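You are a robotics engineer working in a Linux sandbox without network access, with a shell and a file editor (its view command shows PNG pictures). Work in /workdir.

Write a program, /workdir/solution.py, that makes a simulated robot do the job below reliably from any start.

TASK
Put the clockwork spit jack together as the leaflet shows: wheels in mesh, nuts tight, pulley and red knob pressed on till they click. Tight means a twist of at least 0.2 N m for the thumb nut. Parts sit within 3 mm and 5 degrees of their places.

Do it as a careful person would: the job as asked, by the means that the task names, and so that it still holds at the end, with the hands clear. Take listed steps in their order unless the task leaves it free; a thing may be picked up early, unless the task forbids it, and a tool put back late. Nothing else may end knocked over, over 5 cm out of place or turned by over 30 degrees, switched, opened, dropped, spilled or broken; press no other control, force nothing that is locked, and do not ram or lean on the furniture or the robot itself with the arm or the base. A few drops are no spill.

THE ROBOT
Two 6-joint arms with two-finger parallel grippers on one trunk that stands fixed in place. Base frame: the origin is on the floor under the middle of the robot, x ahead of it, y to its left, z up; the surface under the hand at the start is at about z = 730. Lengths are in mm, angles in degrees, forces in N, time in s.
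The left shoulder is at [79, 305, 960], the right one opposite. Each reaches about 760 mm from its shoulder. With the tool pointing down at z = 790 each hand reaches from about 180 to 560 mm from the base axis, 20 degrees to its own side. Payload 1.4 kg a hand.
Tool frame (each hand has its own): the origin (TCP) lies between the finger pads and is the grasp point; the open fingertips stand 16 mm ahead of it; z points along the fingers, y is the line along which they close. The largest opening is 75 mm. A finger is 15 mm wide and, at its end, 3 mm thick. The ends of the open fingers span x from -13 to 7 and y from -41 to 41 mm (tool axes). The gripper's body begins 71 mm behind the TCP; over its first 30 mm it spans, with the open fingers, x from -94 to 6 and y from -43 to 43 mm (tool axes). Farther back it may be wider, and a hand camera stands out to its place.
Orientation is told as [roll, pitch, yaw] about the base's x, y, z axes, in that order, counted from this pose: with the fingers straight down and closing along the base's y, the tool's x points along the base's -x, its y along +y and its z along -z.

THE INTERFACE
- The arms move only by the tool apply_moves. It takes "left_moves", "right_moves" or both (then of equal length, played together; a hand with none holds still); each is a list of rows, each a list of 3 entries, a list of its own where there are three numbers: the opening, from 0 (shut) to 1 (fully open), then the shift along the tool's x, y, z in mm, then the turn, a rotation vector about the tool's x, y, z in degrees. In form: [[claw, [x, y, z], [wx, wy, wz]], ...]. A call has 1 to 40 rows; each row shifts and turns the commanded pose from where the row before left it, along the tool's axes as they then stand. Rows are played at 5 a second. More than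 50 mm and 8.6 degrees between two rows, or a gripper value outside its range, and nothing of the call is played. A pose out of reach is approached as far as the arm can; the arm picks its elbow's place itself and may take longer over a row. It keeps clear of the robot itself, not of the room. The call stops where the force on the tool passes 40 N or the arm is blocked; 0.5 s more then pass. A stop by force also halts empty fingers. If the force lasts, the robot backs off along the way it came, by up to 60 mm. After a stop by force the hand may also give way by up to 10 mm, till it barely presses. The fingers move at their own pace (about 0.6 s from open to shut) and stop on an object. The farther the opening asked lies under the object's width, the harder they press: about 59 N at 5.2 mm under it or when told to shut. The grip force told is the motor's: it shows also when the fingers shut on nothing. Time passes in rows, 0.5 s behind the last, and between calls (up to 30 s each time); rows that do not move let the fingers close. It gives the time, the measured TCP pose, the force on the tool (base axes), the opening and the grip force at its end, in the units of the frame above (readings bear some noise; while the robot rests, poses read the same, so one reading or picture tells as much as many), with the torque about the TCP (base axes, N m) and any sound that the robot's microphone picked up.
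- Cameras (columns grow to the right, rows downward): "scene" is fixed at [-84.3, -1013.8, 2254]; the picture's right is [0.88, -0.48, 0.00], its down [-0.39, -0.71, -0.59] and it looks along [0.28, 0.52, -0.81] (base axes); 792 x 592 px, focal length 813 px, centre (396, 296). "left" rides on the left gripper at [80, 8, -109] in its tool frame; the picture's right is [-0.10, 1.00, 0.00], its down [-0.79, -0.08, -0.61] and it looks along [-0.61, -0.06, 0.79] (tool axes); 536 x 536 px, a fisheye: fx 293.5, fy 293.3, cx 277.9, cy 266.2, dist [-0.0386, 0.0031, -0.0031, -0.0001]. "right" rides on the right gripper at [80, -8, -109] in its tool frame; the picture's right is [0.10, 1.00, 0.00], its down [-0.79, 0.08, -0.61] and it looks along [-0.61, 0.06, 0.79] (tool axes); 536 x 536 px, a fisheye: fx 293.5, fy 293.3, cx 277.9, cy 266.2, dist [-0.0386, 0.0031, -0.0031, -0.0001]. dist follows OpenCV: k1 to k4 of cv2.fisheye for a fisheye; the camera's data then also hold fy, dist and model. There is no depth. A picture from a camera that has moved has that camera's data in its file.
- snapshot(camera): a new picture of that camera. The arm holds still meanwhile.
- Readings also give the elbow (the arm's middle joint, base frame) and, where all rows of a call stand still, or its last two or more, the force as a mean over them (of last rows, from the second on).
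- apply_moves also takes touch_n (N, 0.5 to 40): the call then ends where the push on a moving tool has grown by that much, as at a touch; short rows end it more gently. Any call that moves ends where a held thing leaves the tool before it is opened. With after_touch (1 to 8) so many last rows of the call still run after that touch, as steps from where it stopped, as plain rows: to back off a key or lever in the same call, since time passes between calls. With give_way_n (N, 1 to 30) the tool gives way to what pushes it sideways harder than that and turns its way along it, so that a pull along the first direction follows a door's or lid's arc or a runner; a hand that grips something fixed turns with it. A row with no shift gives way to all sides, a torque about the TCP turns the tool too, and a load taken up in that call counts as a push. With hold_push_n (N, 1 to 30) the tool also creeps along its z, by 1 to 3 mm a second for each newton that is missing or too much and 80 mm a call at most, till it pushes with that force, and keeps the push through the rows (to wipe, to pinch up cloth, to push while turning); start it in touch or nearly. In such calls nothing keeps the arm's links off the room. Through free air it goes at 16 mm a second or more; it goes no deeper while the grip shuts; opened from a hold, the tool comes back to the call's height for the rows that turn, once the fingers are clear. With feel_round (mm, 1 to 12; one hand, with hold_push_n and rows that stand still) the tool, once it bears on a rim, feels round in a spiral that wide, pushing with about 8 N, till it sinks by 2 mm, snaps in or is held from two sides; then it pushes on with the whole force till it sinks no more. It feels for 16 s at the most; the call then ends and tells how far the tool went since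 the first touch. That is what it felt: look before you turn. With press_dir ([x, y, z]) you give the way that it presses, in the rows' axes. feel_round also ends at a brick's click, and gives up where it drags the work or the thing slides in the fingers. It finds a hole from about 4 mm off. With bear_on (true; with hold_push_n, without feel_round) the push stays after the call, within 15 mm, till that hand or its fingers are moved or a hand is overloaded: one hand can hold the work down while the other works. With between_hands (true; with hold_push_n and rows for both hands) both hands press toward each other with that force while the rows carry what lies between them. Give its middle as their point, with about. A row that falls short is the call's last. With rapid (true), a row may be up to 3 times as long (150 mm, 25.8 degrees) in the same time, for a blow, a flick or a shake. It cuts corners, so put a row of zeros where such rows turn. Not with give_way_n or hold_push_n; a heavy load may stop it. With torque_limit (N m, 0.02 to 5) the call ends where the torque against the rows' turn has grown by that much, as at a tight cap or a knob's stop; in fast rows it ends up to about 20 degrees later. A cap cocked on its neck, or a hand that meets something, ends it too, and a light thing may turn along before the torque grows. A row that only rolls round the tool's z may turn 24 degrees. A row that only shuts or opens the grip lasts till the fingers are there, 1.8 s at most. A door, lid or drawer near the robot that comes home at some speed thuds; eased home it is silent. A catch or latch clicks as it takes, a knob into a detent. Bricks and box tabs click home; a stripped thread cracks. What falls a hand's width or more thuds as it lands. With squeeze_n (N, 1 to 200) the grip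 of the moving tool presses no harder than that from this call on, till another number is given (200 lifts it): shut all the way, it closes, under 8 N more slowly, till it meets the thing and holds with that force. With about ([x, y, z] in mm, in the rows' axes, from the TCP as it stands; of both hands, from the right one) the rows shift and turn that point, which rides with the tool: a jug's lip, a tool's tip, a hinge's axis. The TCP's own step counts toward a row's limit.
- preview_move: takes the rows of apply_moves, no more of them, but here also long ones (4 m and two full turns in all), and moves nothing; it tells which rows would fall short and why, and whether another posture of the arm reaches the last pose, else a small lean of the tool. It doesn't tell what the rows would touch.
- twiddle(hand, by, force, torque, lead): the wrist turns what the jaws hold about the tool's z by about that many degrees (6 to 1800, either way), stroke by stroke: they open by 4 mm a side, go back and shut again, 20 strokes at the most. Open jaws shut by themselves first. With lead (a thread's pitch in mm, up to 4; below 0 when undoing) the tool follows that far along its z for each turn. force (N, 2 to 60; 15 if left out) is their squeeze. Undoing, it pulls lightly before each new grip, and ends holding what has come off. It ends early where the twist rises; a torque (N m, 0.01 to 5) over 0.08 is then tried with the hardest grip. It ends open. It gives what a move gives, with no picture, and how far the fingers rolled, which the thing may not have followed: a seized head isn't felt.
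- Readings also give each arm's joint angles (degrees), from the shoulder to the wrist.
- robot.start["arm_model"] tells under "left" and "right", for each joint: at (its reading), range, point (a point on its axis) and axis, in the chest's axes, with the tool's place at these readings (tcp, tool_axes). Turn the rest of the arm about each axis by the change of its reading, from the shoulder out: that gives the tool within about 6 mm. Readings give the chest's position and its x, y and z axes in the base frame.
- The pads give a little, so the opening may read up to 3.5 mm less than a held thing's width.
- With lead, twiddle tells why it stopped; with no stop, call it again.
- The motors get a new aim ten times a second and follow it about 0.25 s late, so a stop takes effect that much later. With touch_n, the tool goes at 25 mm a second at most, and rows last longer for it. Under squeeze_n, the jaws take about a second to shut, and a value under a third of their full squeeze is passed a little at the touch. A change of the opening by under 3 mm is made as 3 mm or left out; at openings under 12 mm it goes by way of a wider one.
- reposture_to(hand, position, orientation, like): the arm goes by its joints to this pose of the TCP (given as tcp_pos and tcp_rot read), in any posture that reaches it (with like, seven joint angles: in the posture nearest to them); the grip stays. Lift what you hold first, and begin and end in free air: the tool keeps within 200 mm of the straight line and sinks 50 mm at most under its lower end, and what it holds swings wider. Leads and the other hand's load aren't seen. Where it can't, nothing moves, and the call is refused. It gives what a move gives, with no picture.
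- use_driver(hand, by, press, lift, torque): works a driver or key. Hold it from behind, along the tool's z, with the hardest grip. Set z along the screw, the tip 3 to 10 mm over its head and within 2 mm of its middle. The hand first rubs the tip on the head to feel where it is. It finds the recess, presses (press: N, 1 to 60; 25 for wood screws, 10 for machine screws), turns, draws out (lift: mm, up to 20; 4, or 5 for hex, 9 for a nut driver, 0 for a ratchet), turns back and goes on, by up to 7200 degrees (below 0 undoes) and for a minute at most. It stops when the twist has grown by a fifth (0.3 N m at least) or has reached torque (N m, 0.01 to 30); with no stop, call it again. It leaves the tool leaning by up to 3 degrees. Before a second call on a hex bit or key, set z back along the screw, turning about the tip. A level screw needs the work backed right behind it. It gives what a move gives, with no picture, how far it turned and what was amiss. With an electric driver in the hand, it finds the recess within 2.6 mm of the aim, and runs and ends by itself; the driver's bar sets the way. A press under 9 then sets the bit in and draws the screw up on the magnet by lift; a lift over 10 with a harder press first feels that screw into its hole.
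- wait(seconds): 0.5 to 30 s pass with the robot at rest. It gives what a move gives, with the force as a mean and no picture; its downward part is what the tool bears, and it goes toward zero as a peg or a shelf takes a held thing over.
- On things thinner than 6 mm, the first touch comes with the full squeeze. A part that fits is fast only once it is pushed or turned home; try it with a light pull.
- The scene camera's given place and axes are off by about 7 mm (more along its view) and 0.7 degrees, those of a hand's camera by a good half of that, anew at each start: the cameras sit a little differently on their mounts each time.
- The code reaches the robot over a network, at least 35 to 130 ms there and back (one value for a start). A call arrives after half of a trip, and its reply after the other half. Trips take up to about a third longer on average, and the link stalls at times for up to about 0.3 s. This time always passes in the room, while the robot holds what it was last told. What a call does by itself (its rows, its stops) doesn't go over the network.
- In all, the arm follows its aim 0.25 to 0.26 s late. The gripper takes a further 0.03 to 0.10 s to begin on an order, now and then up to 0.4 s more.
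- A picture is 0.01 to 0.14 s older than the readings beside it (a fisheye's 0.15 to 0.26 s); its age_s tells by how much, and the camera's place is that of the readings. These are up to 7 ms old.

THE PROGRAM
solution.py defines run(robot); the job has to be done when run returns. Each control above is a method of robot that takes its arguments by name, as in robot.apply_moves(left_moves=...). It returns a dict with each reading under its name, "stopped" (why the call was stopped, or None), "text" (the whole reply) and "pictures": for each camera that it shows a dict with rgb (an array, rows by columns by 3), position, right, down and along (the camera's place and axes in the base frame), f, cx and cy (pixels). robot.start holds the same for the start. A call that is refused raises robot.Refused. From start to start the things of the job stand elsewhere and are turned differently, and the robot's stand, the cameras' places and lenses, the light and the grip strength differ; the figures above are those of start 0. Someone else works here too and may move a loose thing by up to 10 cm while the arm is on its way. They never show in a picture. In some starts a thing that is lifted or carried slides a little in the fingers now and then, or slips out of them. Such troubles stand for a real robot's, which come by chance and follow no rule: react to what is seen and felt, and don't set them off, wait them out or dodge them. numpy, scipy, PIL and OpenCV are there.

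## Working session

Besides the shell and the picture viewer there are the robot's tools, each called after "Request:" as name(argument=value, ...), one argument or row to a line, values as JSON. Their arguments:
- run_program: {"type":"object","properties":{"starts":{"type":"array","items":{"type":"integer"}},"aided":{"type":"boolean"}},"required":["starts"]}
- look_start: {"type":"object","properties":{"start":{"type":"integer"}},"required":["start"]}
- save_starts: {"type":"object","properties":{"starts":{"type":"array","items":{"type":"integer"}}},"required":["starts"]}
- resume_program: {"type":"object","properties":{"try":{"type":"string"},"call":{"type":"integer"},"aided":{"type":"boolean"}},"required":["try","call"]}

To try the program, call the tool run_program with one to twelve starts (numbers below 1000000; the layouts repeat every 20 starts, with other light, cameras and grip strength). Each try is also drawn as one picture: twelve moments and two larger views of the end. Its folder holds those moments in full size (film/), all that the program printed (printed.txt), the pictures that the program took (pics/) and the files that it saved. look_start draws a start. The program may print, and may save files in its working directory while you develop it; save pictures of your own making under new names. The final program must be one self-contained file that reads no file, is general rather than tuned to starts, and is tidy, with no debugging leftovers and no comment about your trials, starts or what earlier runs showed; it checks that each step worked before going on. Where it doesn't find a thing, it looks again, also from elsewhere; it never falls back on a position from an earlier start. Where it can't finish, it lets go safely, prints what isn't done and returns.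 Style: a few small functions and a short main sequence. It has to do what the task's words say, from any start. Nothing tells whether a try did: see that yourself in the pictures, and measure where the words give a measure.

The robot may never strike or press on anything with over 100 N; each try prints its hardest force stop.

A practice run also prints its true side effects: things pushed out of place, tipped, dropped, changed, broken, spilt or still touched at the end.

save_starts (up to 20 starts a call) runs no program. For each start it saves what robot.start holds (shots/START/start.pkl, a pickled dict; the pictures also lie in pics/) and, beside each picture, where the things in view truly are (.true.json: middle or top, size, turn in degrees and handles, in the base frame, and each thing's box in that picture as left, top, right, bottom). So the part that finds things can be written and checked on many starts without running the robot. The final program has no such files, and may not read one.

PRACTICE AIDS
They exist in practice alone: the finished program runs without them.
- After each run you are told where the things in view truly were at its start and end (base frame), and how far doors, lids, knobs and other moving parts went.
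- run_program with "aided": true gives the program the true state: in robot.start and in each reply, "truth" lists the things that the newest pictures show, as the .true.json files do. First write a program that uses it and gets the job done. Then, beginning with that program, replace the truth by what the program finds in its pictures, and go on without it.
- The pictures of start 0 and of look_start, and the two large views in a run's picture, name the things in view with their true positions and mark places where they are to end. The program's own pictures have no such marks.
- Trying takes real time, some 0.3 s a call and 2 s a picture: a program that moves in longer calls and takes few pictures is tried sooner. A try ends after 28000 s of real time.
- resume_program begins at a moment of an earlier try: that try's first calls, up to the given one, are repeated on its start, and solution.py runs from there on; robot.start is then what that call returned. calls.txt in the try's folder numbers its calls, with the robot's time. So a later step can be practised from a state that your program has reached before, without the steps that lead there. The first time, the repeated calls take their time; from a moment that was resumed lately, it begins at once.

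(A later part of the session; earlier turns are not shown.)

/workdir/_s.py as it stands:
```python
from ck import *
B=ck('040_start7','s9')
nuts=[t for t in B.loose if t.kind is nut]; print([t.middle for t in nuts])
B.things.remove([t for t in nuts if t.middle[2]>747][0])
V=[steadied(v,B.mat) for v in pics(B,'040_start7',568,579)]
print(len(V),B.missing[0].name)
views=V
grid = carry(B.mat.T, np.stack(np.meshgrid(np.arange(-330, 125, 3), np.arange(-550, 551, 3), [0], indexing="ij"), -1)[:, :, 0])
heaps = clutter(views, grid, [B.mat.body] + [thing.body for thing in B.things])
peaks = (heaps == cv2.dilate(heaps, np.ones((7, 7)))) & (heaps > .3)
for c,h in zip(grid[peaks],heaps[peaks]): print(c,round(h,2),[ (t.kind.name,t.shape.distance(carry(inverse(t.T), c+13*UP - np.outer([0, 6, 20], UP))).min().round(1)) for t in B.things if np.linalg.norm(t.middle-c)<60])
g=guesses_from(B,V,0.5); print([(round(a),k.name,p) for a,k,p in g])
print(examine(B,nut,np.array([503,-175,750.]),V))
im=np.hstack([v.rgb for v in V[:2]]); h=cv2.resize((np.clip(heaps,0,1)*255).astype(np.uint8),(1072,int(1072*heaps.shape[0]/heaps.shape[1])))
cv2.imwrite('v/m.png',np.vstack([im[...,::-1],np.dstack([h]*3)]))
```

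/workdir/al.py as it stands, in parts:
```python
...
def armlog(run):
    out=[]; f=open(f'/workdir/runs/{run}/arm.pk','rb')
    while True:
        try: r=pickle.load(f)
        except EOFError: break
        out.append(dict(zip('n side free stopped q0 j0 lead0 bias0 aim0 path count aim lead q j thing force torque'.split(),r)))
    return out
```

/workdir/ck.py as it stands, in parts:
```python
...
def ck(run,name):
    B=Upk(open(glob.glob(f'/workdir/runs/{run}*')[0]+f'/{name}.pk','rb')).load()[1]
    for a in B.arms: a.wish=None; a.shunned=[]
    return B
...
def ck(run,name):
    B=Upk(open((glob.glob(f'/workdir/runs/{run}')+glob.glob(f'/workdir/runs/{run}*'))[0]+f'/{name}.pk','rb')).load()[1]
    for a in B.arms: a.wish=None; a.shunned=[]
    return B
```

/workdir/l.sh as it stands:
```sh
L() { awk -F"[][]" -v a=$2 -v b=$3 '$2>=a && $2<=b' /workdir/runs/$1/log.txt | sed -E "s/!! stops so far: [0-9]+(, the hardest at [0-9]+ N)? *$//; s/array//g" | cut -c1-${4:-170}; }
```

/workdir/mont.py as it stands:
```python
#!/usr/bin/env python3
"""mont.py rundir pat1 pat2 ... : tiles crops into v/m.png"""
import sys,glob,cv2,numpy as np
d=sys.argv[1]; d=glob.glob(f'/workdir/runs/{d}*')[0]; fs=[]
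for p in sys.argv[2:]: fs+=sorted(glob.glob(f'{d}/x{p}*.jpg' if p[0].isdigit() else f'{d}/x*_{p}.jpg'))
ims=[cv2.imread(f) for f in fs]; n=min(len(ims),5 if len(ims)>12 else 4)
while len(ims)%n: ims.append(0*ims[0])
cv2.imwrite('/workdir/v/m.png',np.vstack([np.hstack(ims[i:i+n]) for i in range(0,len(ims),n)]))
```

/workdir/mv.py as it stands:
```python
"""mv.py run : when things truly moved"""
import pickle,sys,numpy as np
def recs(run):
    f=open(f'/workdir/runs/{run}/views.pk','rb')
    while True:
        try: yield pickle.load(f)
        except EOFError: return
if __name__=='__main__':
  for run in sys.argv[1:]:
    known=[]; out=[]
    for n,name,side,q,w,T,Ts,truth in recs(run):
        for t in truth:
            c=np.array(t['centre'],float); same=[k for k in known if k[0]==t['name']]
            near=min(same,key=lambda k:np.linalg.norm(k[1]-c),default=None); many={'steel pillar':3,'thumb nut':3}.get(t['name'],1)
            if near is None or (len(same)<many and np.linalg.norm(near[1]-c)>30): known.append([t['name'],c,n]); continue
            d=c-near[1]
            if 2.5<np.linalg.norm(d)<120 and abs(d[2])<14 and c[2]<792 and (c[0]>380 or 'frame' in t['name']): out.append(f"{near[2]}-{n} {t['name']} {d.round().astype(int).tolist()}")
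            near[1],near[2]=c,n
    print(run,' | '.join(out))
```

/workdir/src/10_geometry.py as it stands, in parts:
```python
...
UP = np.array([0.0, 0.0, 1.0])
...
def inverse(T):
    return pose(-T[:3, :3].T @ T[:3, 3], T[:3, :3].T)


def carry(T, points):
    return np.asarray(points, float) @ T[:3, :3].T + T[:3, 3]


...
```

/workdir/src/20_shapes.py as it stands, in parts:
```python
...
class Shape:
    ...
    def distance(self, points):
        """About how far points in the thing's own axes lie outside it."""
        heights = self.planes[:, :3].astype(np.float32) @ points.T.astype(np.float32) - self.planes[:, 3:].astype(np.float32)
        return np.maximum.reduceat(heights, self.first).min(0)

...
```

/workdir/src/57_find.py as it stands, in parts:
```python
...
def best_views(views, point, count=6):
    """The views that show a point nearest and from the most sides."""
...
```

View /workdir/v/m.png

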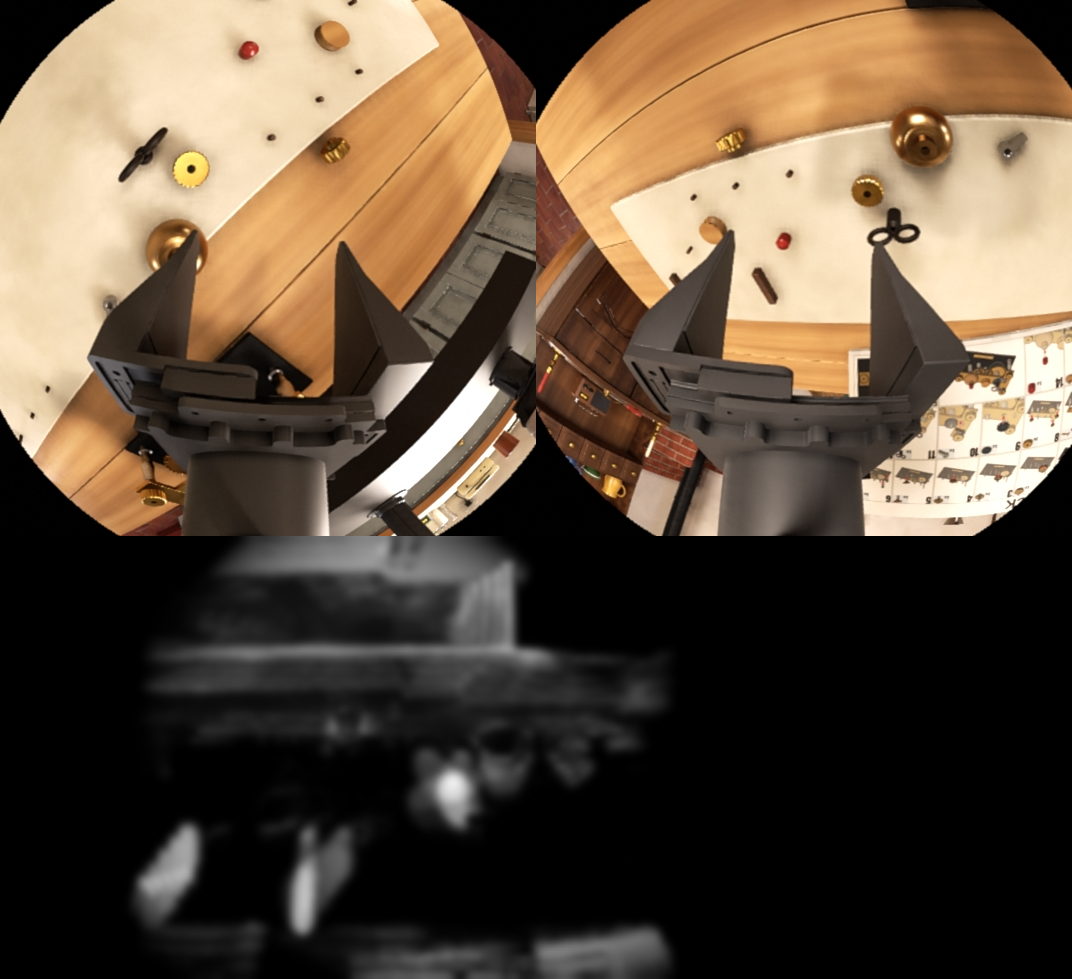

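```bash
cd /workdir && export OMP_NUM_THREADS=1 OPENBLAS_NUM_THREADS=1 && cat src/20_shapes.py | cut -c1-200 && cat >> _s.py <<'EOF'
c=np.array([ 500.26,-172.73,755.])
for t in B.things: print(t.kind.name,np.linalg.norm(t.middle-c).round(),t.shape.distance(carry(inverse(t.T), c - np.outer([0, 6, 20], UP))).min().round(1))
print(len(best_views(V,c)))
EOF
python3 _s.py | tail -20
```

```text
# ---------------------------------------------------------------- shapes of things

Piece = namedtuple("Piece", "edges sharp solids patches")    # an edge: its ends and the normals of both its faces


class Shape:
    """A rigid thing: edges that a camera may see, convex solids that hide what lies behind them, and a skin."""

    def __init__(self, *pieces):
        self.edges, self.sharp = np.concatenate([p.edges for p in pieces]), np.concatenate([p.sharp for p in pieces])
        self.patches, solids = [q for p in pieces for q in p.patches], [s for p in pieces for s in p.solids]
        self.planes = np.concatenate([planes for planes, _ in solids])
        self.first = np.cumsum([0] + [len(planes) for planes, _ in solids[:-1]])
        self.stuff = np.array([stuff for _, stuff in solids])
        self.corners = self.edges[:, 0]
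        self.middle = (self.corners.min(0) + self.corners.max(0)) / 2
        self.radius = np.linalg.norm(self.corners - self.middle, axis=1).max()

    def placed(self, T):
        """The thing as a piece of a larger one."""
        edges = self.edges @ T[:3, :3].T + np.outer([1, 1, 0, 0], T[:3, 3])
        solids = zip(np.split(self.planes * [1, 1, 1, -1] @ inverse(T) * [1, 1, 1, -1], self.first[1:]), self.stuff)
        return Piece(edges, self.sharp, list(solids), carry(T, self.patches))

    def distance(self, points):
        """About how far points in the thing's own axes lie outside it."""
        heights = self.planes[:, :3].astype(np.float32) @ points.T.astype(np.float32) - self.planes[:, 3:].astype(np.float32)
        return np.maximum.reduceat(heights, self.first).min(0)

    @cache
    def skin(self, spacing):
        """Points all over the surface, about so far apart."""
        def between(a, b):
            return np.linspace(a, b, int(np.linalg.norm(b - a, axis=-1).max() / spacing) + 2)

        points = np.concatenate([self.corners, *[between(*between(*patch).transpose(1, 0, 2)).reshape(-1, 3) for patch in self.patches]])
        return points[np.unique(np.round(points / spacing) @ [1, 2e3, 4e6], return_index=True)[1]].astype(np.float32)

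    def outline(self, T, eye, spacing):
        """Points and directions along the edges that face the eye, about one to each spacing."""
        a, b, n1, n2 = self.edges.transpose(1, 0, 2)
        look = carry(inverse(T), eye) - a
        one, two = (look * n1).sum(1) > 0, (look * n2).sum(1) > 0
        shown = (one != two) | (self.sharp & one)
        a, step = a[shown], (b - a)[shown]
        ends = np.cumsum(np.linalg.norm(np.cross(step, unit(look[shown])), axis=1))
        at = np.arange(spacing / 2, ends[-1], spacing)
        i = np.searchsorted(ends, at)
        share = 1 - (ends[i] - at) / np.diff(np.r_[0, ends])[i]
        return carry(T, a[i] + step[i] * share[:, None]), unit(step[i]) @ T[:3, :3].T

    def cast(self, T, eye, rays):
        """How far each ray from the eye goes till it meets the thing (inf if never), and the stuff it meets."""
        eye, rays = carry(inverse(T), eye), rays @ T[:3, :3]
        depth, stuff = np.full(len(rays), np.inf), np.full(len(rays), -1)
        near = np.linalg.norm(np.cross(rays, self.middle - eye), axis=1) < self.radius
        if near.any():
            rate = (self.planes[:, :3] @ rays[near].T).astype(np.float32) + np.float32(1e-9)
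            reach = (self.planes[:, 3] - self.planes[:, :3] @ eye).astype(np.float32)[:, None] / rate
            enter = np.maximum.reduceat(np.where(rate < 0, reach, 0), self.first)
            leave = np.minimum.reduceat(np.where(rate > 0, reach, np.inf), self.first)
            enter[enter >= leave] = np.inf
            depth[near] = enter.min(0)
            stuff[near] = np.where(np.isfinite(depth[near]), self.stuff[enter.argmin(0)], -1)
        return depth, stuff


def stack(rings, stuff, solid=True):
    """A piece whose skin runs through rings of points, from below to above, each counter-clockwise."""
    rings = np.asarray(rings, float)
    beside = np.roll(rings, -1, 1)
    sides = unit(np.cross(beside[1:] - rings[:-1], rings[1:] - beside[:-1]))
    lids = [unit(np.cross(r, np.roll(r, -1, 0)).sum(0)) for r in rings]
    faces = np.concatenate([[np.tile(-lids[0], (rings.shape[1], 1))], sides, [np.tile(lids[-1], (rings.shape[1], 1))]])
    edges = np.concatenate([np.stack([rings, beside, faces[:-1], faces[1:]], 2).reshape(-1, 4, 3),
                            np.stack([rings[:-1], rings[1:], np.roll(sides, 1, 1), sides], 2).reshape(-1, 4, 3)])
    solids = []
    for k in range(len(sides) if solid else 0):
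        if (rings[k + 1].mean(0) - rings[k].mean(0)) @ lids[k] > 0.05:
            normals = np.vstack([sides[k], -lids[k], lids[k + 1]])
            solids.append((np.c_[normals, (rings[k:k + 2].reshape(-1, 3) @ normals.T).max(0)], stuff))
    closed = np.concatenate([0 * rings[:1] + rings[0].mean(0), rings, 0 * rings[:1] + rings[-1].mean(0)])
    pairs = np.stack([closed, np.roll(closed, -1, 1)], 2)
    return Piece(edges, (edges[:, 2] * edges[:, 3]).sum(1) < 0.6, solids, np.stack([pairs[:-1], pairs[1:]], 2).reshape(-1, 2, 2, 3))


def lathe(profile, stuff, at=(0, 0), T=np.eye(4), sides=20, solid=True):
    """A round piece about an upright axis; the profile lists radius, height, radius, height and so on."""
    angles = (np.arange(sides) + 0.5) * 2 * np.pi / sides
    ring = np.c_[np.cos(angles), np.sin(angles), 0 * angles] / np.cos(np.pi / sides) ** 0.7
    return stack([carry(T, ring * r + [*at, z]) for r, z in np.reshape(profile, (-1, 2))], stuff, solid)


def slab(polygon, low, high, stuff, T=np.eye(4)):
    return stack([carry(T, [[x, y, z] for x, y in polygon]) for z in (low, high)], stuff)


def block(x0, x1, y0, y1, low, high, stuff, T=np.eye(4)):
    return slab([(x0, y0), (x1, y0), (x1, y1), (x0, y1)], low, high, stuff, T)


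def hole(radius, z, at=(0, 0), facing=1, sides=20):
    """The rim of a bore in a face that looks up (facing 1) or down (-1)."""
    edges = lathe([radius, z, radius, z + 1], 0, at, sides=sides).edges[:sides]
    edges[:, 2:] = facing * UP
    return Piece(edges, np.ones(sides, bool), [], [])


def rounded(piece):
    """A piece whose creases don't show."""
    return piece._replace(sharp=piece.sharp & False)


def unseen(piece):
    """A piece that takes up room, but whose edges are too ragged to look for."""
    return rounded(piece)._replace(edges=piece.edges * [[1], [1], [0], [0]])


def ring(major, minor, T, stuff):
    """A ring about T's z axis."""
    section = [[major + minor * np.cos(a), 0, -minor * np.sin(a)] for a in np.arange(8) * np.pi / 4]
    return rounded(stack([carry(T @ pose(R=turn(UP, angle)), section) for angle in range(0, 361, 24)], stuff))
       [   0.  ,   -0.  ,    1.  ,  741.67],
       [   0.  ,    0.  ,    0.  ,    1.  ]]))
bell 59.0 5.9
pulley 180.0 118.3
key 40.0 22.2
ratchet 461.0 444.3
pawl 125.0 109.5
red knob 110.0 21.9
thumb nut 126.0 90.2
frame 258.0 106.5
spring barrel 294.0 264.0
large wheel 260.0 167.4
small wheel 251.0 231.0
fly 225.0 177.6
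pillar 299.0 216.6
pillar 347.0 253.4
pillar 210.0 147.4
bridge 265.0 110.0
thumb nut 304.0 284.7
4
```

```bash
cd /workdir && . ./l.sh; L 040_start11 816 867 170; python3 mont.py 040_start11 0820 0821 0822 083 084 086
```

```text
[816] ## jack 0.55 [-0.4 -0.2  0.3 -0.2  0.1 -0.1]
[816] ## height ratchet 1 [(0.37, 0.1), (0.32, 0.8), (0.14, 6.7), (0.16, 9.6), (0.17, 11.3)] [ 0.1 -0.1  0.1  0.2 -0.2 -0.2]
[816] ## ===== s12 clock 1851.0 cpu 102 MB 388 01:46
[816] ## plan pawl 0 cost 8.1 1.1 61
[817] l 0 anchor [312.8, 57.3, 850.5] F [0.0, 0.6, -1.4] M [0.0, -0.02, 0.02] w 44.4 0.0 
[818] l 27  [457.1, 123.7, 773.4] F [0.4, 0.3, 1.5] M [0.01, 0.04, -0.03] w 19.4 0.0 
[819] ## approach pawl left 31 [-0.6 -2.5  0.1  0.  -0.   0.7] 12 [-1.3 -0.5 18.9] [ 0.2  0.1 -1. ]
[820] l 2  [454.5, 123.4, 761.8] F [-1.1, 0.7, 1.4] M [0.0, 0.02, 0.0] w 19.4 0.1 
[821] l 4  [454.0, 122.4, 756.3] F [-1.3, 0.8, 6.4] M [0.04, -0.03, -0.02] w 19.4 0.0 
[822] l 2  [454.2, 122.1, 756.7] F [-3.4, 3.0, 4.1] M [-0.02, -0.05, 0.06] w 19.4 0.0 
[823] l 2  [453.9, 121.9, 756.3] F [-1.6, 0.7, 8.6] M [0.01, -0.11, 0.06] w 19.4 0.0 
[824] l 2  [454.0, 121.9, 756.1] F [-2.6, 1.6, 9.8] M [0.0, -0.12, 0.0] w 19.4 0.1 
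[824] ## at [ 0.7 -1.1 -7.2] [-0.   0.9  0.6 -1.5 -0.2 -0.1]
[825] l 1 {'squeeze_n': 60} [455.6, 121.5, 755.1] F [-0.8, 1.6, 7.9] M [0.07, 0.06, 0.04] w 0.0 41.0 
[825] ## TROUBLE the fingers missed the pawl
[826] l 1  [454.9, 123.0, 756.5] F [0.6, -0.5, 1.2] M [-0.07, -0.02, 0.01] w 15.9 0.1 
[827] l 7  [453.6, 122.3, 788.1] F [1.6, -1.2, -1.5] M [0.03, 0.0, -0.02] w 15.9 0.1 
[828] l 0 anchor [453.7, 122.4, 787.9] F [-0.4, -0.1, -1.7] M [0.0, -0.05, 0.0] w 15.9 0.0 
[829] l 26  [442.3, 79.8, 788.3] F [-2.5, 1.3, -0.1] M [-0.04, -0.02, -0.02] w 74.5 0.2 
[831] l 0 anchor [442.2, 79.9, 787.6] F [-1.2, 0.8, 0.5] M [-0.04, 0.02, 0.0] w 74.5 0.1 
[832] l 17  [474.4, 102.1, 805.9] F [-0.5, 0.7, -0.8] M [0.05, -0.01, 0.01] w 74.5 0.1 
[834] l 0 anchor [475.4, 102.6, 806.6] F [3.3, -2.1, 0.0] M [0.05, 0.03, 0.0] w 74.5 0.0 
[835] l 22  [464.8, 83.1, 802.8] F [2.0, -2.0, 0.6] M [-0.01, 0.02, -0.01] w 74.5 0.0 
[837] l 0 anchor [464.7, 82.4, 802.8] F [1.7, -1.7, -0.1] M [-0.01, 0.03, -0.04] w 74.5 0.0 
[838] l 20  [474.1, 129.2, 801.0] F [1.9, -0.6, -0.7] M [0.02, 0.0, 0.01] w 74.5 0.0 
[839] ## inspect pawl 47 ((2.9595992265438573, 1.313627079765036), 0)
[839] ## plan pawl 0 cost 10.1 6.1 61
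[840] l 0 anchor [474.3, 129.7, 801.2] F [2.4, -0.6, -0.2] M [-0.02, -0.04, -0.05] w 74.5 0.0 
[841] l 26  [457.0, 112.4, 772.1] F [-0.2, 0.7, 0.6] M [0.05, -0.02, -0.02] w 35.7 0.2 
[842] ## approach pawl left 33 [ 0.1 -0.1 -0.1 -0.   0.   2. ] 28.3 [ 8.1 -1.  18. ] [ 0.  0. -1.]
[843] l 2  [457.1, 116.8, 760.6] F [0.9, -0.1, -0.3] M [0.03, 0.01, -0.04] w 35.7 0.0 
[844] l 2  [457.2, 117.0, 760.2] F [-1.5, -0.6, 1.0] M [-0.01, 0.03, 0.0] w 35.7 0.1 
[845] l 4  [457.4, 115.1, 754.5] F [-1.0, 0.9, 4.7] M [-0.06, -0.03, -0.01] w 35.4 0.0 
[846] l 2  [457.4, 116.4, 754.3] F [1.5, -0.3, 4.5] M [-0.04, 0.01, 0.0] w 35.4 0.1 
[847] l 2  [456.6, 114.7, 754.0] F [-2.3, 0.9, 5.9] M [-0.04, -0.11, 0.0] w 35.4 0.0 
[848] l 2  [456.6, 114.6, 753.8] F [-0.5, 0.4, 6.6] M [-0.05, -0.03, 0.03] w 35.4 0.2 
[848] ## at [ 0.9 -0.4 -5.9] [-0.   0.9 -0.  -1.1  0.   0.2]
[849] l 1 {'squeeze_n': 60} [455.3, 115.3, 755.4] F [0.1, 0.0, -0.1] M [-0.01, -0.02, -0.02] w 0.0 43.6 !! stopped in row 1 (left hand): the held thing left the tool; the
[850] l 0 anchor [455.4, 115.6, 755.4] F [-0.2, 0.2, 0.4] M [0.04, 0.01, 0.0] w 0.0 43.8 
[850] ## TROUBLE the fingers missed the pawl
[851] l 1  [455.5, 115.7, 755.4] F [0.2, -0.8, 0.3] M [0.01, 0.02, -0.03] w 15.9 0.0 
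[852] l 7  [455.4, 116.2, 785.0] F [0.7, 0.2, -0.8] M [-0.06, -0.03, -0.01] w 15.9 0.1 
[853] l 0 anchor [457.0, 116.4, 787.8] F [-2.9, 1.4, -0.3] M [-0.05, -0.03, 0.04] w 15.9 0.0 
[854] l 27  [444.2, 80.1, 787.8] F [-0.9, 0.6, 1.5] M [0.03, 0.01, 0.01] w 74.8 0.2 
[856] l 0 anchor [444.4, 80.4, 787.7] F [0.7, -0.2, 0.4] M [0.04, -0.04, 0.06] w 74.8 0.0 
[857] l 17  [479.1, 105.2, 807.5] F [1.8, -1.7, -1.2] M [0.04, -0.03, -0.01] w 74.8 0.0 
[859] l 0 anchor [479.2, 105.3, 807.5] F [2.6, -1.3, -0.1] M [0.0, 0.02, 0.0] w 74.8 0.0 
[860] l 22  [466.0, 84.1, 803.9] F [2.0, -1.4, -0.4] M [-0.01, 0.04, -0.06] w 74.8 0.1 
[862] l 0 anchor [465.9, 84.0, 803.8] F [1.9, -0.7, -0.2] M [0.0, 0.03, -0.03] w 74.8 0.1 
[863] l 20  [475.8, 132.1, 800.1] F [1.5, 0.1, -0.8] M [0.01, -0.01, -0.04] w 74.8 0.1 
[864] ## inspect pawl 44 ((5.889773707467407, 45.75584323910232), 0)
[864] ## plan pawl 0 cost inf inf 61
[864] ## TROUBLE no grasp brings the pawl to its place
[864] ## plan pawl 0 cost inf inf 61
[864] ## TROUBLE no grasp brings the pawl to its place
[864] ## plan pawl 0 cost inf inf 61
[864] ## TROUBLE no grasp brings the pawl to its place
[864] ## plan pawl 0 cost inf inf 61
[864] ## TROUBLE no grasp brings the pawl to its place
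[864] ## plan pawl 0 cost inf inf 61
[864] ## TROUBLE no grasp brings the pawl to its place
[864] ## plan pawl 0 cost inf inf 61
[864] ## TROUBLE no grasp brings the pawl to its place
[865] l 0 anchor [476.0, 133.0, 801.1] F [1.1, -0.8, -0.8] M [0.01, -0.03, 0.0] w 74.8 0.0 
[866] l 40  [353.6, 427.5, 922.8] F [1.5, 0.4, 1.3] M [-0.01, 0.07, 0.04] w 74.8 0.0 
[867] l 12  [297.8, 474.2, 930.1] F [1.6, -0.5, 0.4] M [0.01, 0.02, 0.02] w 74.8 0.1 
[867] ## ===== finished 1977.0 131 01:48
```

View /workdir/v/m.png

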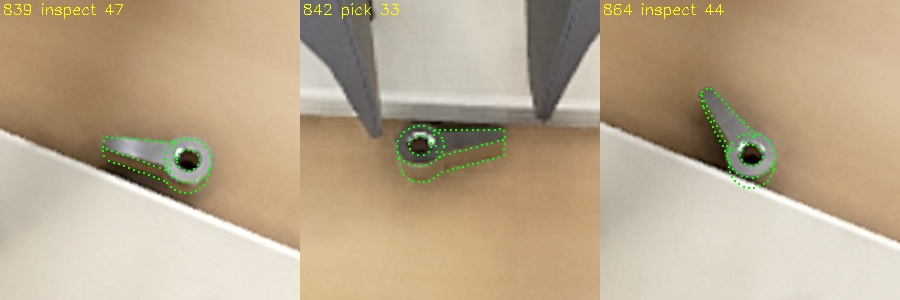

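```bash
cd /workdir && . ./l.sh; L 040_start14 135 240 150 | grep "##"; echo; L 040_start14 1104 1165 190; python3 mv.py 040_start14; python3 mont.py 040_start14 0142 015 016 017 018 019 020 021 022 023 111 112 113 114 115 116 117 118 119 12
```

```text
[135] ## found bridge 848 [ 566.  -313.3  775.8] 0
[135] ## found spring barrel 231 [535.8 193.  769.9] 0
[135] ## found bell 228 [ 436.5 -107.3  756.6] 0
[135] ## found small wheel 114 [487.7 297.5 770.1] 0
[135] ## found large wheel 114 [590.8 296.5 777.8] 0
[135] ## found pillar 120 [453.2 110.  770. ] 0
[135] ## found pillar 106 [473.6 160.7 770. ] 0
[135] ## found key 98 [ 417.  -460.4  735.9] 100
[135] ## way up thumb nut 0 6 [87. 22.]
[135] ## found thumb nut 94 [ 477.2 -233.3  748.9] 0
[135] ## found fly 83 [495.6 467.1 758.1] 0
[135] ## way up thumb nut 0 6 [89. 26.]
[135] ## found thumb nut 88 [ 436.9 -373.3  748.5] 0
[135] ## way up thumb nut 0 5 [74. 30.]
[135] ## found thumb nut 76 [ 387.8 -229.8  737.5] 0
[135] ## found pillar 78 [418.5 466.2 758.6] 0
[135] ## way up ratchet 0 6 [ 61. -13. -60.  -5.]
[135] ## found ratchet 58 [574.1 412.8 746.9] 0
[135] ## way up pulley 30 6 [94. 18.]
[135] ## found pulley 66 [ 393.6 -174.9  743.1] 30
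[135] ## found pawl 44 [428.8  33.6 747. ] 0
[135] ## way up red knob 0 6 [ 55. -44.]
[135] ## found red knob 50 [ 490.6 -426.   749.5] 0
[135] ## ===== bring_frame clock 330.9 cpu 67 MB 329 01:29
[135] ## plan frame 0 cost 1.6 0.3 1
[142] ## approach frame right 1778 [ 5.4  4.   0.9 -0.   0.2 -0.3] 6 [-10.1   6.8  49.1] [-0.4  0.3 -0.9]
[142] ## TROUBLE the frame isn't where it was
[159] ## find jack [0.81, 0.29, 0.4, 0.17, 0.12] [-0.5 -0.6  0.9  0.1 -0.1  0. ]
[159] ## plan frame 0 cost 5.5 0.3 1
[166] ## approach frame right 1603 [ 4.6  3.7  0.9 -0.   0.2 -0.2] 6 [-10.1   6.8  49.1] [-0.4  0.3 -0.9]
[166] ## TROUBLE the frame isn't where it was
[183] ## find jack [0.8, 0.29, 0.4, 0.17, 0.12] [-0.1  0.2  1.   0.1  0.1 -0. ]
[183] ## plan frame 0 cost 4.1 3.8 1
[186] ## approach frame left 2180 [ 0.3  0.  -0.5  0.1 -0.   0. ] 6 [-10.3   4.7  55.7] [-0.2  0.4 -0.9]
[189] ## at [-0.7  0.4 -1.7] [ 0.  -0.1 -0.  -0.1  0.  -0. ]
[190] ## next False 3.8 0
[190] ## next False 3.8 0
[196] ## in hand (48, ([-1.4,  0.2,  1.3, -0.2, -0.8, -0.5])) (86, ([-7. , -0.4,  6. ,  0.3, -1.5, -0.5])) 
[199] ## down [ 5.7 -7.   8.3 -0.1  0.   0.2] [ -2.6   0.7 -10.1]
[203] ## jack 0.08 [ 1.5 -1.2  0.7 -0.2 -0.   2.7]
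[203] ## TROUBLE the frame isn't where it was
[219] ## find jack [0.5, 0.49, 0.25, 0.29, 0.25] [-12.7   2.8   1.   -0.1   0.2  28.1]
[219] ## plan frame 0 cost 1.6 0.2 1
[222] ## approach frame right 1454 [ 0.9  2.8  3.8  0.1 -0.   0.2] 6 [-10.6   9.8  49.6] [-0.3 -0.1 -0.9]
[226] ## at [-0.8 -0.2 -0.5] [-0.   0.  -0.1 -0.1 -0.1 -0.2]
[227] ## next False 0.2 0
[227] ## next False 0.2 0
[232] ## in hand (560, ([ 0.3, -0.3, -0.7,  0.3,  0.1, -0.1])) (370, ([-0.4, -0.6, -1.8,  1. , -1.5, -0.3])) 
[235] ## down [ 6.9  5.1  5.1  0.4 -0.4 -0.1] [-2.2 -3.2 -8.7]
[239] ## jack 0.62 [-1.  -1.   4.   0.  -0.   0.8]
[239] ## ===== s0 clock 677.7 cpu 84 MB 399 01:32
[239] ## plan spring barrel 0 cost 1.2 0.6 1

[1104] ## jack 0.52 [-0.5  0.6  1.4 -0.2 -0.3  0. ]
[1104] ## height pawl 1 [(0.38, -0.2), (0.23, 1.9), (0.16, 7.1), (0.21, 8.0), (0.14, 10.7)] [-0.  -0.1 -0.2  0.1  0.  -1.3]
[1104] ## ===== s13 clock 2291.1 cpu 119 MB 465 01:50
[1105] r 0 anchor [303.8, 109.1, 859.1] F [0.3, 1.5, -1.1] M [0.01, -0.05, -0.02] w 25.9 0.1 
[1106] r 40  [447.4, -403.6, 858.9] F [0.6, 0.5, 1.3] M [-0.01, 0.05, 0.01] w 74.6 0.0 
[1107] r 8  [447.6, -403.5, 789.1] F [-0.3, 1.1, 1.8] M [0.02, -0.01, -0.04] w 74.6 0.0 
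[1109] r 0 anchor [447.2, -403.5, 788.2] F [-1.3, 0.7, 2.0] M [0.01, 0.03, 0.0] w 74.6 0.1 
[1110] r 40  [472.4, -461.3, 803.4] F [-0.3, 0.1, 0.7] M [-0.01, -0.02, 0.05] w 74.6 0.0 
[1112] r 0 anchor [470.6, -460.4, 801.5] F [3.6, -0.2, -0.4] M [0.04, 0.03, -0.04] w 74.6 0.2 
[1113] r 23  [454.6, -474.0, 810.3] F [2.1, -1.4, -0.6] M [-0.01, 0.04, -0.01] w 74.6 0.0 
[1115] r 0 anchor [454.7, -474.0, 810.4] F [1.6, -1.4, -0.9] M [-0.02, 0.03, -0.05] w 74.6 0.1 
[1116] r 25  [452.6, -437.7, 805.4] F [-2.3, 0.6, 1.2] M [-0.02, -0.06, -0.04] w 74.6 0.0 
[1117] ## inspect key 53 ((1.9139564800934428, 1.2593327429541408), 99)
[1117] ## plan key 99 cost 13.5 10.3 85
[1118] r 0 anchor [453.0, -437.6, 805.5] F [-1.7, 0.8, 0.0] M [0.03, -0.03, 0.0] w 74.6 0.1 
[1119] r 40  [452.2, -488.5, 756.2] F [-4.0, 4.2, -0.2] M [-0.18, -0.25, 0.01] w 58.8 0.0 
[1120] ## approach key right 255 [-0.5 -1.2 -0.8  1.8  1.3 -0.5] 44.8 [ 0.  12.  37.5] [-0.  -0.9 -0.3]
[1121] r 5  [514.3, -516.7, 756.5] F [1.2, 2.0, 3.0] M [-0.74, -0.93, -0.03] w 58.6 0.1 !! stopped in row 5 (right hand): the force on the tool passed its limit at 59 N (the readings are fro
[1122] r 0 anchor [519.9, -521.8, 765.4] F [-4.4, 2.1, 1.5] M [-0.01, -0.01, 0.0] w 61.2 0.0 
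[1123] r 4  [502.1, -516.4, 752.2] F [7.6, -5.0, 7.4] M [-0.25, -0.2, 0.13] w 57.6 0.1 
[1124] r 2  [487.9, -509.9, 746.2] F [4.3, -4.6, 4.6] M [-0.42, -0.36, 0.08] w 58.1 0.1 
[1125] r 2  [487.6, -510.0, 747.0] F [5.4, -5.4, 6.1] M [-0.33, -0.2, 0.14] w 57.8 0.0 
[1126] r 2  [487.6, -509.9, 747.0] F [4.6, -5.2, 5.1] M [-0.33, -0.2, 0.11] w 57.8 0.1 
[1127] r 20  [490.4, -513.3, 732.8] F [-16.0, 6.2, 9.7] M [-0.61, -0.24, -0.06] w 58.8 3.0 !! stopped in row 3 (right hand): the force on the tool passed its limit at 42 N (the readings are 
[1128] r 0 anchor [475.0, -502.6, 715.9] F [-2.1, -1.7, 3.1] M [-0.16, 0.01, 0.01] w 58.3 1.4 
[1129] r 4  [443.6, -479.2, 749.9] F [-3.8, 2.5, 1.0] M [0.02, -0.04, -0.05] w 58.3 0.0 
[1130] r 2  [458.2, -492.0, 732.6] F [-15.6, 9.7, 10.2] M [-0.76, -0.51, -0.14] w 58.8 3.0 
[1131] r 2  [505.5, -512.0, 745.0] F [-23.4, 12.2, 12.8] M [-0.97, -0.58, 0.0] w 58.6 0.9 !! stopped in row 2 (right hand): the force on the tool passed its limit at 64 N (the readings are f
[1132] r 0 anchor [490.7, -501.0, 726.9] F [-14.2, 5.7, 10.7] M [-0.58, -0.31, -0.09] w 58.8 1.8 
[1132] ## at [-49.5  21.6  15. ] [-0.   1.3 -1.4  0.8  0.1  0.1]
[1133] r 1 {'squeeze_n': 60} [482.3, -498.0, 715.1] F [1.0, -1.9, -2.4] M [0.04, 0.01, -0.05] w 0.0 40.5 
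[1133] ## TROUBLE the fingers missed the key
[1134] r 1  [485.3, -500.1, 717.9] F [-3.1, 2.9, -2.0] M [0.04, 0.06, -0.02] w 16.1 0.1 !! stopped in row 1 (right hand): the arm was blocked; the commanded pose is now the measured one
[1135] r 0 anchor [474.1, -492.2, 704.7] F [-0.3, -0.9, -0.5] M [0.02, 0.0, 0.02] w 16.1 0.1 
[1136] r 7  [488.4, -503.6, 725.6] F [0.3, 0.9, 2.1] M [-0.02, -0.05, 0.02] w 16.1 0.1 !! right hand out of reach, approached as far as the arm can: row 2 (row 2: joint 4 at its end (1 is at
[1137] r 0 anchor [494.8, -509.2, 733.9] F [3.6, -2.7, 1.0] M [-0.04, 0.01, -0.05] w 16.1 0.1 
[1138] r 0 anchor [477.8, -496.1, 709.7] F [-1.9, 2.4, -2.0] M [0.03, 0.02, -0.02] w 16.1 0.1 
[1139] r 40  [433.9, -446.1, 823.1] F [-3.9, 1.0, -2.0] M [-0.01, -0.14, -0.03] w 74.9 0.1 
[1140] r 34  [447.4, -400.2, 785.8] F [0.5, -0.8, 0.7] M [0.02, 0.05, -0.02] w 74.9 0.1 
[1142] r 0 anchor [447.5, -400.2, 785.5] F [0.5, -0.5, 1.2] M [0.02, -0.01, 0.01] w 74.9 0.1 
[1143] r 40  [468.0, -462.6, 803.3] F [-0.1, -0.3, 0.0] M [0.03, 0.06, 0.03] w 74.9 0.0 
[1144] r 1  [468.0, -462.6, 803.2] F [-0.2, 0.0, 1.0] M [-0.02, 0.0, 0.01] w 74.9 0.1 
[1146] r 0 anchor [468.0, -462.6, 802.7] F [-0.1, 0.2, 1.0] M [0.01, 0.0, 0.03] w 74.9 0.1 
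[1147] r 23  [451.2, -474.5, 808.9] F [1.3, 0.5, -0.4] M [-0.01, 0.0, -0.01] w 74.9 0.2 
[1149] r 0 anchor [451.2, -474.5, 808.9] F [0.9, -0.9, -0.2] M [0.02, 0.03, -0.02] w 74.9 0.1 
[1150] r 25  [450.4, -439.0, 802.9] F [-2.7, -0.2, -1.3] M [-0.01, -0.02, 0.0] w 74.9 0.0 
[1151] ## inspect key 44 ((2.403419536541768, 2.081024419942809), 100)
[1151] ## plan key 100 cost 18.1 10.3 85
[1152] r 0 anchor [450.1, -438.9, 803.1] F [-2.1, 0.6, 0.5] M [0.01, 0.01, 0.01] w 74.9 0.0 
[1153] r 40  [457.9, -491.9, 754.0] F [-4.8, 4.0, 0.0] M [-0.19, -0.24, 0.04] w 58.8 0.1 
[1154] r 2  [457.9, -492.0, 754.0] F [-4.1, 3.4, 1.3] M [-0.2, -0.29, 0.03] w 58.8 0.1 
[1154] ## TROUBLE travel [ 16.4 -14.2 -13.1  -3.8  -5.1  -0.2]
[1155] r 1  [456.1, -488.7, 745.8] F [4.3, -3.4, -1.3] M [0.01, 0.01, 0.0] w 58.8 0.0 
[1156] r 4  [466.3, -494.2, 773.1] F [-4.6, 3.3, -0.7] M [-0.09, -0.18, 0.05] w 58.8 0.0 
[1157] r 5  [462.7, -489.4, 753.2] F [-0.7, 0.5, 0.2] M [-0.15, -0.27, 0.03] w 58.8 0.0 
[1157] ## TROUBLE travel [ 19.9 -14.3 -14.   -4.3  -5.4  -0.2]
[1158] r 2  [470.2, -495.8, 753.8] F [-5.8, 4.6, -0.7] M [-0.04, -0.1, -0.01] w 58.8 0.1 
[1159] r 7  [516.5, -524.3, 810.3] F [-4.5, 3.8, -0.9] M [-0.38, -0.58, -0.01] w 58.8 0.1 
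[1160] r 22  [457.2, -485.3, 753.6] F [-4.8, 2.9, 0.1] M [-0.15, -0.27, -0.02] w 58.8 0.1 
[1160] ## TROUBLE the arm doesn't get to its place
[1160] ## plan key 100 cost 2.5 26.2 85
[1161] r 0 anchor [457.4, -485.3, 753.6] F [-4.2, 2.5, 0.5] M [-0.17, -0.28, 0.01] w 58.8 0.1 
[1162] r 40  [435.1, -449.4, 802.1] F [1.3, 0.1, 0.0] M [0.02, 0.0, -0.01] w 25.9 0.1 
[1163] r 5  [434.5, -450.7, 774.5] F [0.2, 0.3, 0.5] M [0.01, 0.0, -0.02] w 25.9 0.1 
[1164] ## approach key right 40 [-0.9 -0.3 -0.1  0.6  0.2 -1. ] 12.4 [ -0.  -11.2  10.1] [0.  1.  0.2]
[1165] r 2  [432.6, -452.8, 764.0] F [0.1, -0.2, 1.5] M [-0.01, 0.04, -0.02] w 25.9 0.0 
040_start14 196-203 jack frame [-1, -7, -13]
```

View /workdir/v/m.png

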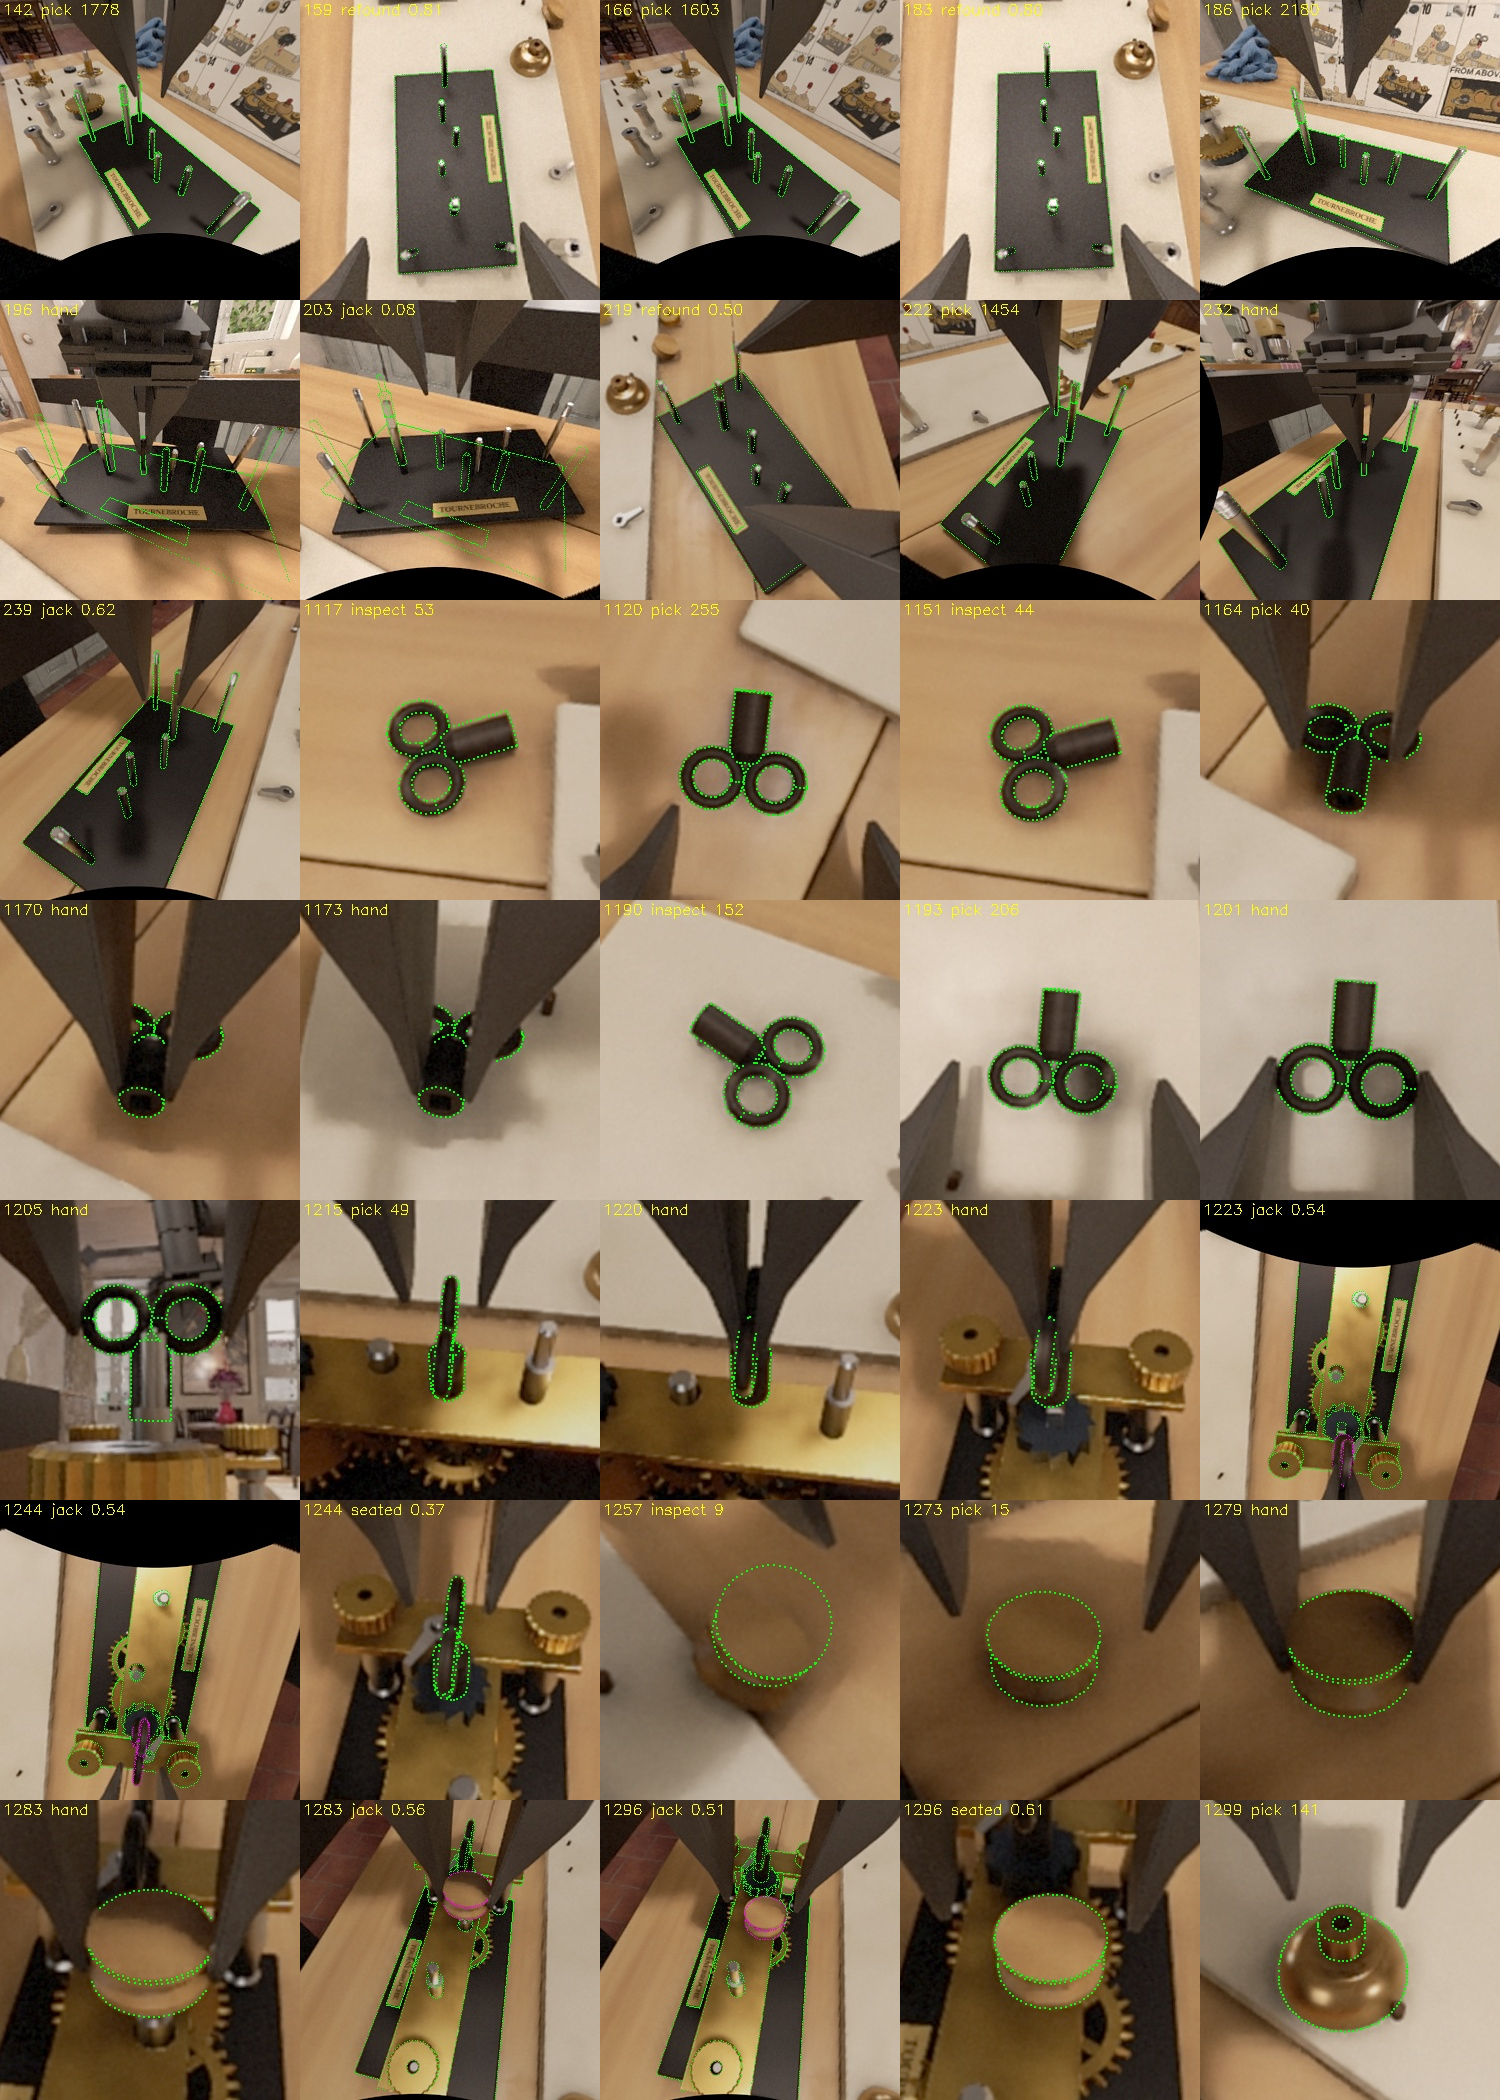

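```bash
cd /workdir && cat al.py; python3 - <<'EOF'
import sys; sys.path.insert(0,'/workdir')
from al import *
from ck import ck
import numpy as np
np.set_printoptions(precision=1,suppress=True,linewidth=200)
B=ck('040_start14','s13'); print(B.arms[1].limits.T, B.arms[1].fault)
for r in armlog('040_start14'):
    if 1116<=r['n']<=1137 or 1153<=r['n']<=1160: print(r['n'],'want',r['path'][-1],'aim',r['aim'],'q',r['q'],r['F'] if 'F' in r else '')
EOF
```

```text
from ck import *
def armlog(run):
    out=[]; f=open(f'/workdir/runs/{run}/arm.pk','rb')
    while True:
        try: r=pickle.load(f)
        except EOFError: break
        out.append(dict(zip('n side free stopped q0 j0 lead0 bias0 aim0 path count aim lead q j thing force torque'.split(),r)))
    return out
[[-148.  -88.    2.  -88.    2. -118.]
 [ 173.  118.  175.   88.  178.  118.]] [-2.2  1.1 -0.7  4.8 -0.9 -0.  -1.6 -1.   3.5  0.1 -0.2 -0.1]
1116 want [-17.1  47.4  76.9  63.5  81.2 -90. ] aim [-16.6  48.3  76.5  64.   81.6 -90.5] q [-16.8  47.7  76.9  63.7  81.4 -89.9] 
1119 want [-34.1  75.9  40.5  82.4  74.2  30.9] aim [-34.7  76.9  40.   82.8  73.7  31.4] q [-34.5  76.   40.5  77.6  74.2  30.7] 
1122 want [-34.6  82.1  32.2  86.7  73.5  30.7] aim [-34.8  84.3  21.5  74.6  69.3  33.9] q [-34.8  81.7  24.3  72.   69.7  33.5] 
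1123 want [-34.6  82.4  32.1  86.5  73.5  30.7] aim [-34.8  83.3  32.5  86.9  74.   30.2] q [-35.3  81.6  28.1  72.6  69.9  31.8] 
1124 want [-34.6  82.4  32.1  86.5  73.5  30.7] aim [-34.1  83.3  32.5  86.9  74.   30.2] q [-35.   81.2  30.3  74.2  71.7  31.1] 
1125 want [-34.6  82.4  32.1  86.5  73.5  30.7] aim [-34.1  83.3  32.5  86.9  74.   30.2] q [-35.   81.2  30.1  74.5  71.8  31.1] 
1126 want [-34.6  82.4  32.1  86.5  73.5  30.7] aim [-34.1  83.3  32.5  86.9  74.   30.2] q [-35.   81.2  30.1  74.5  71.8  31. ] 
1128 want [-34.6  84.1  31.1  85.6  73.5  30.6] aim [-38.8  91.3  17.5  79.7  60.7  35.2] q [-39.   96.4  12.5  84.7  60.5  35.2] 
1129 want [-34.6  84.1  31.1  85.6  73.5  30.6] aim [-34.1  83.1  31.6  86.1  74.   30.1] q [-34.4  80.7  34.6  83.7  73.4  30.3] 
1130 want [-34.6  84.1  31.1  85.6  73.5  30.6] aim [-34.6  86.5  29.3  86.8  74.   31.2] q [-34.7  82.3  33.4  78.5  73.5  31.1] 
1132 want [-34.6  84.1  31.1  85.6  73.5  30.6] aim [-34.8  85.8  21.3  75.9  69.8  33.7] q [-35.3  91.3  16.1  81.1  68.2  34. ] 
1137 want [-35.1  82.9  29.9  79.6  69.4  33.9] aim [-35.3  98.3   1.3  88.   69.5  33.9] q [-35.4  97.1   1.5  87.   69.4  33.8] 
1154 want [-34.   77.1  38.2  83.9  74.4  30.8] aim [-34.5  78.   37.8  84.3  73.9  31.3] q [-34.4  76.8  38.9  77.1  74.4  30.8] 
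1155 want [-34.2  76.8  38.9  77.1  74.5  30.8] aim [-34.2  76.7  38.8  77.1  74.5  30.8] q [-34.2  77.4  39.9  76.1  74.3  30.7] 
1156 want [-34.2  74.1  39.6  79.7  74.3  30.7] aim [-34.   73.   39.1  80.2  74.3  30.9] q [-34.1  74.2  38.9  77.1  74.2  30.7] 
1157 want [-34.   77.1  38.2  83.9  74.4  30.8] aim [-33.4  78.   37.8  84.3  74.9  31.3] q [-33.7  77.2  37.9  77.   74.6  31.2] 
1158 want [-33.9  77.2  37.9  77.   74.6  31.2] aim [-33.9  77.1  37.9  77.   74.6  31.1] q [-33.9  77.5  36.5  75.9  74.5  31. ] 
1159 want [-33.9  73.2  31.4  85.3  74.5  31.1] aim [-33.6  72.2  31.   85.7  74.4  31.3] q [-33.7  73.3  29.4  73.1  74.4  31.1] 
1160 want [-34.   77.1  38.2  83.9  74.4  30.8] aim [-33.4  78.   37.8  84.3  74.9  31.3] q [-33.7  76.5  39.7  77.2  74.5  30.9] 
```

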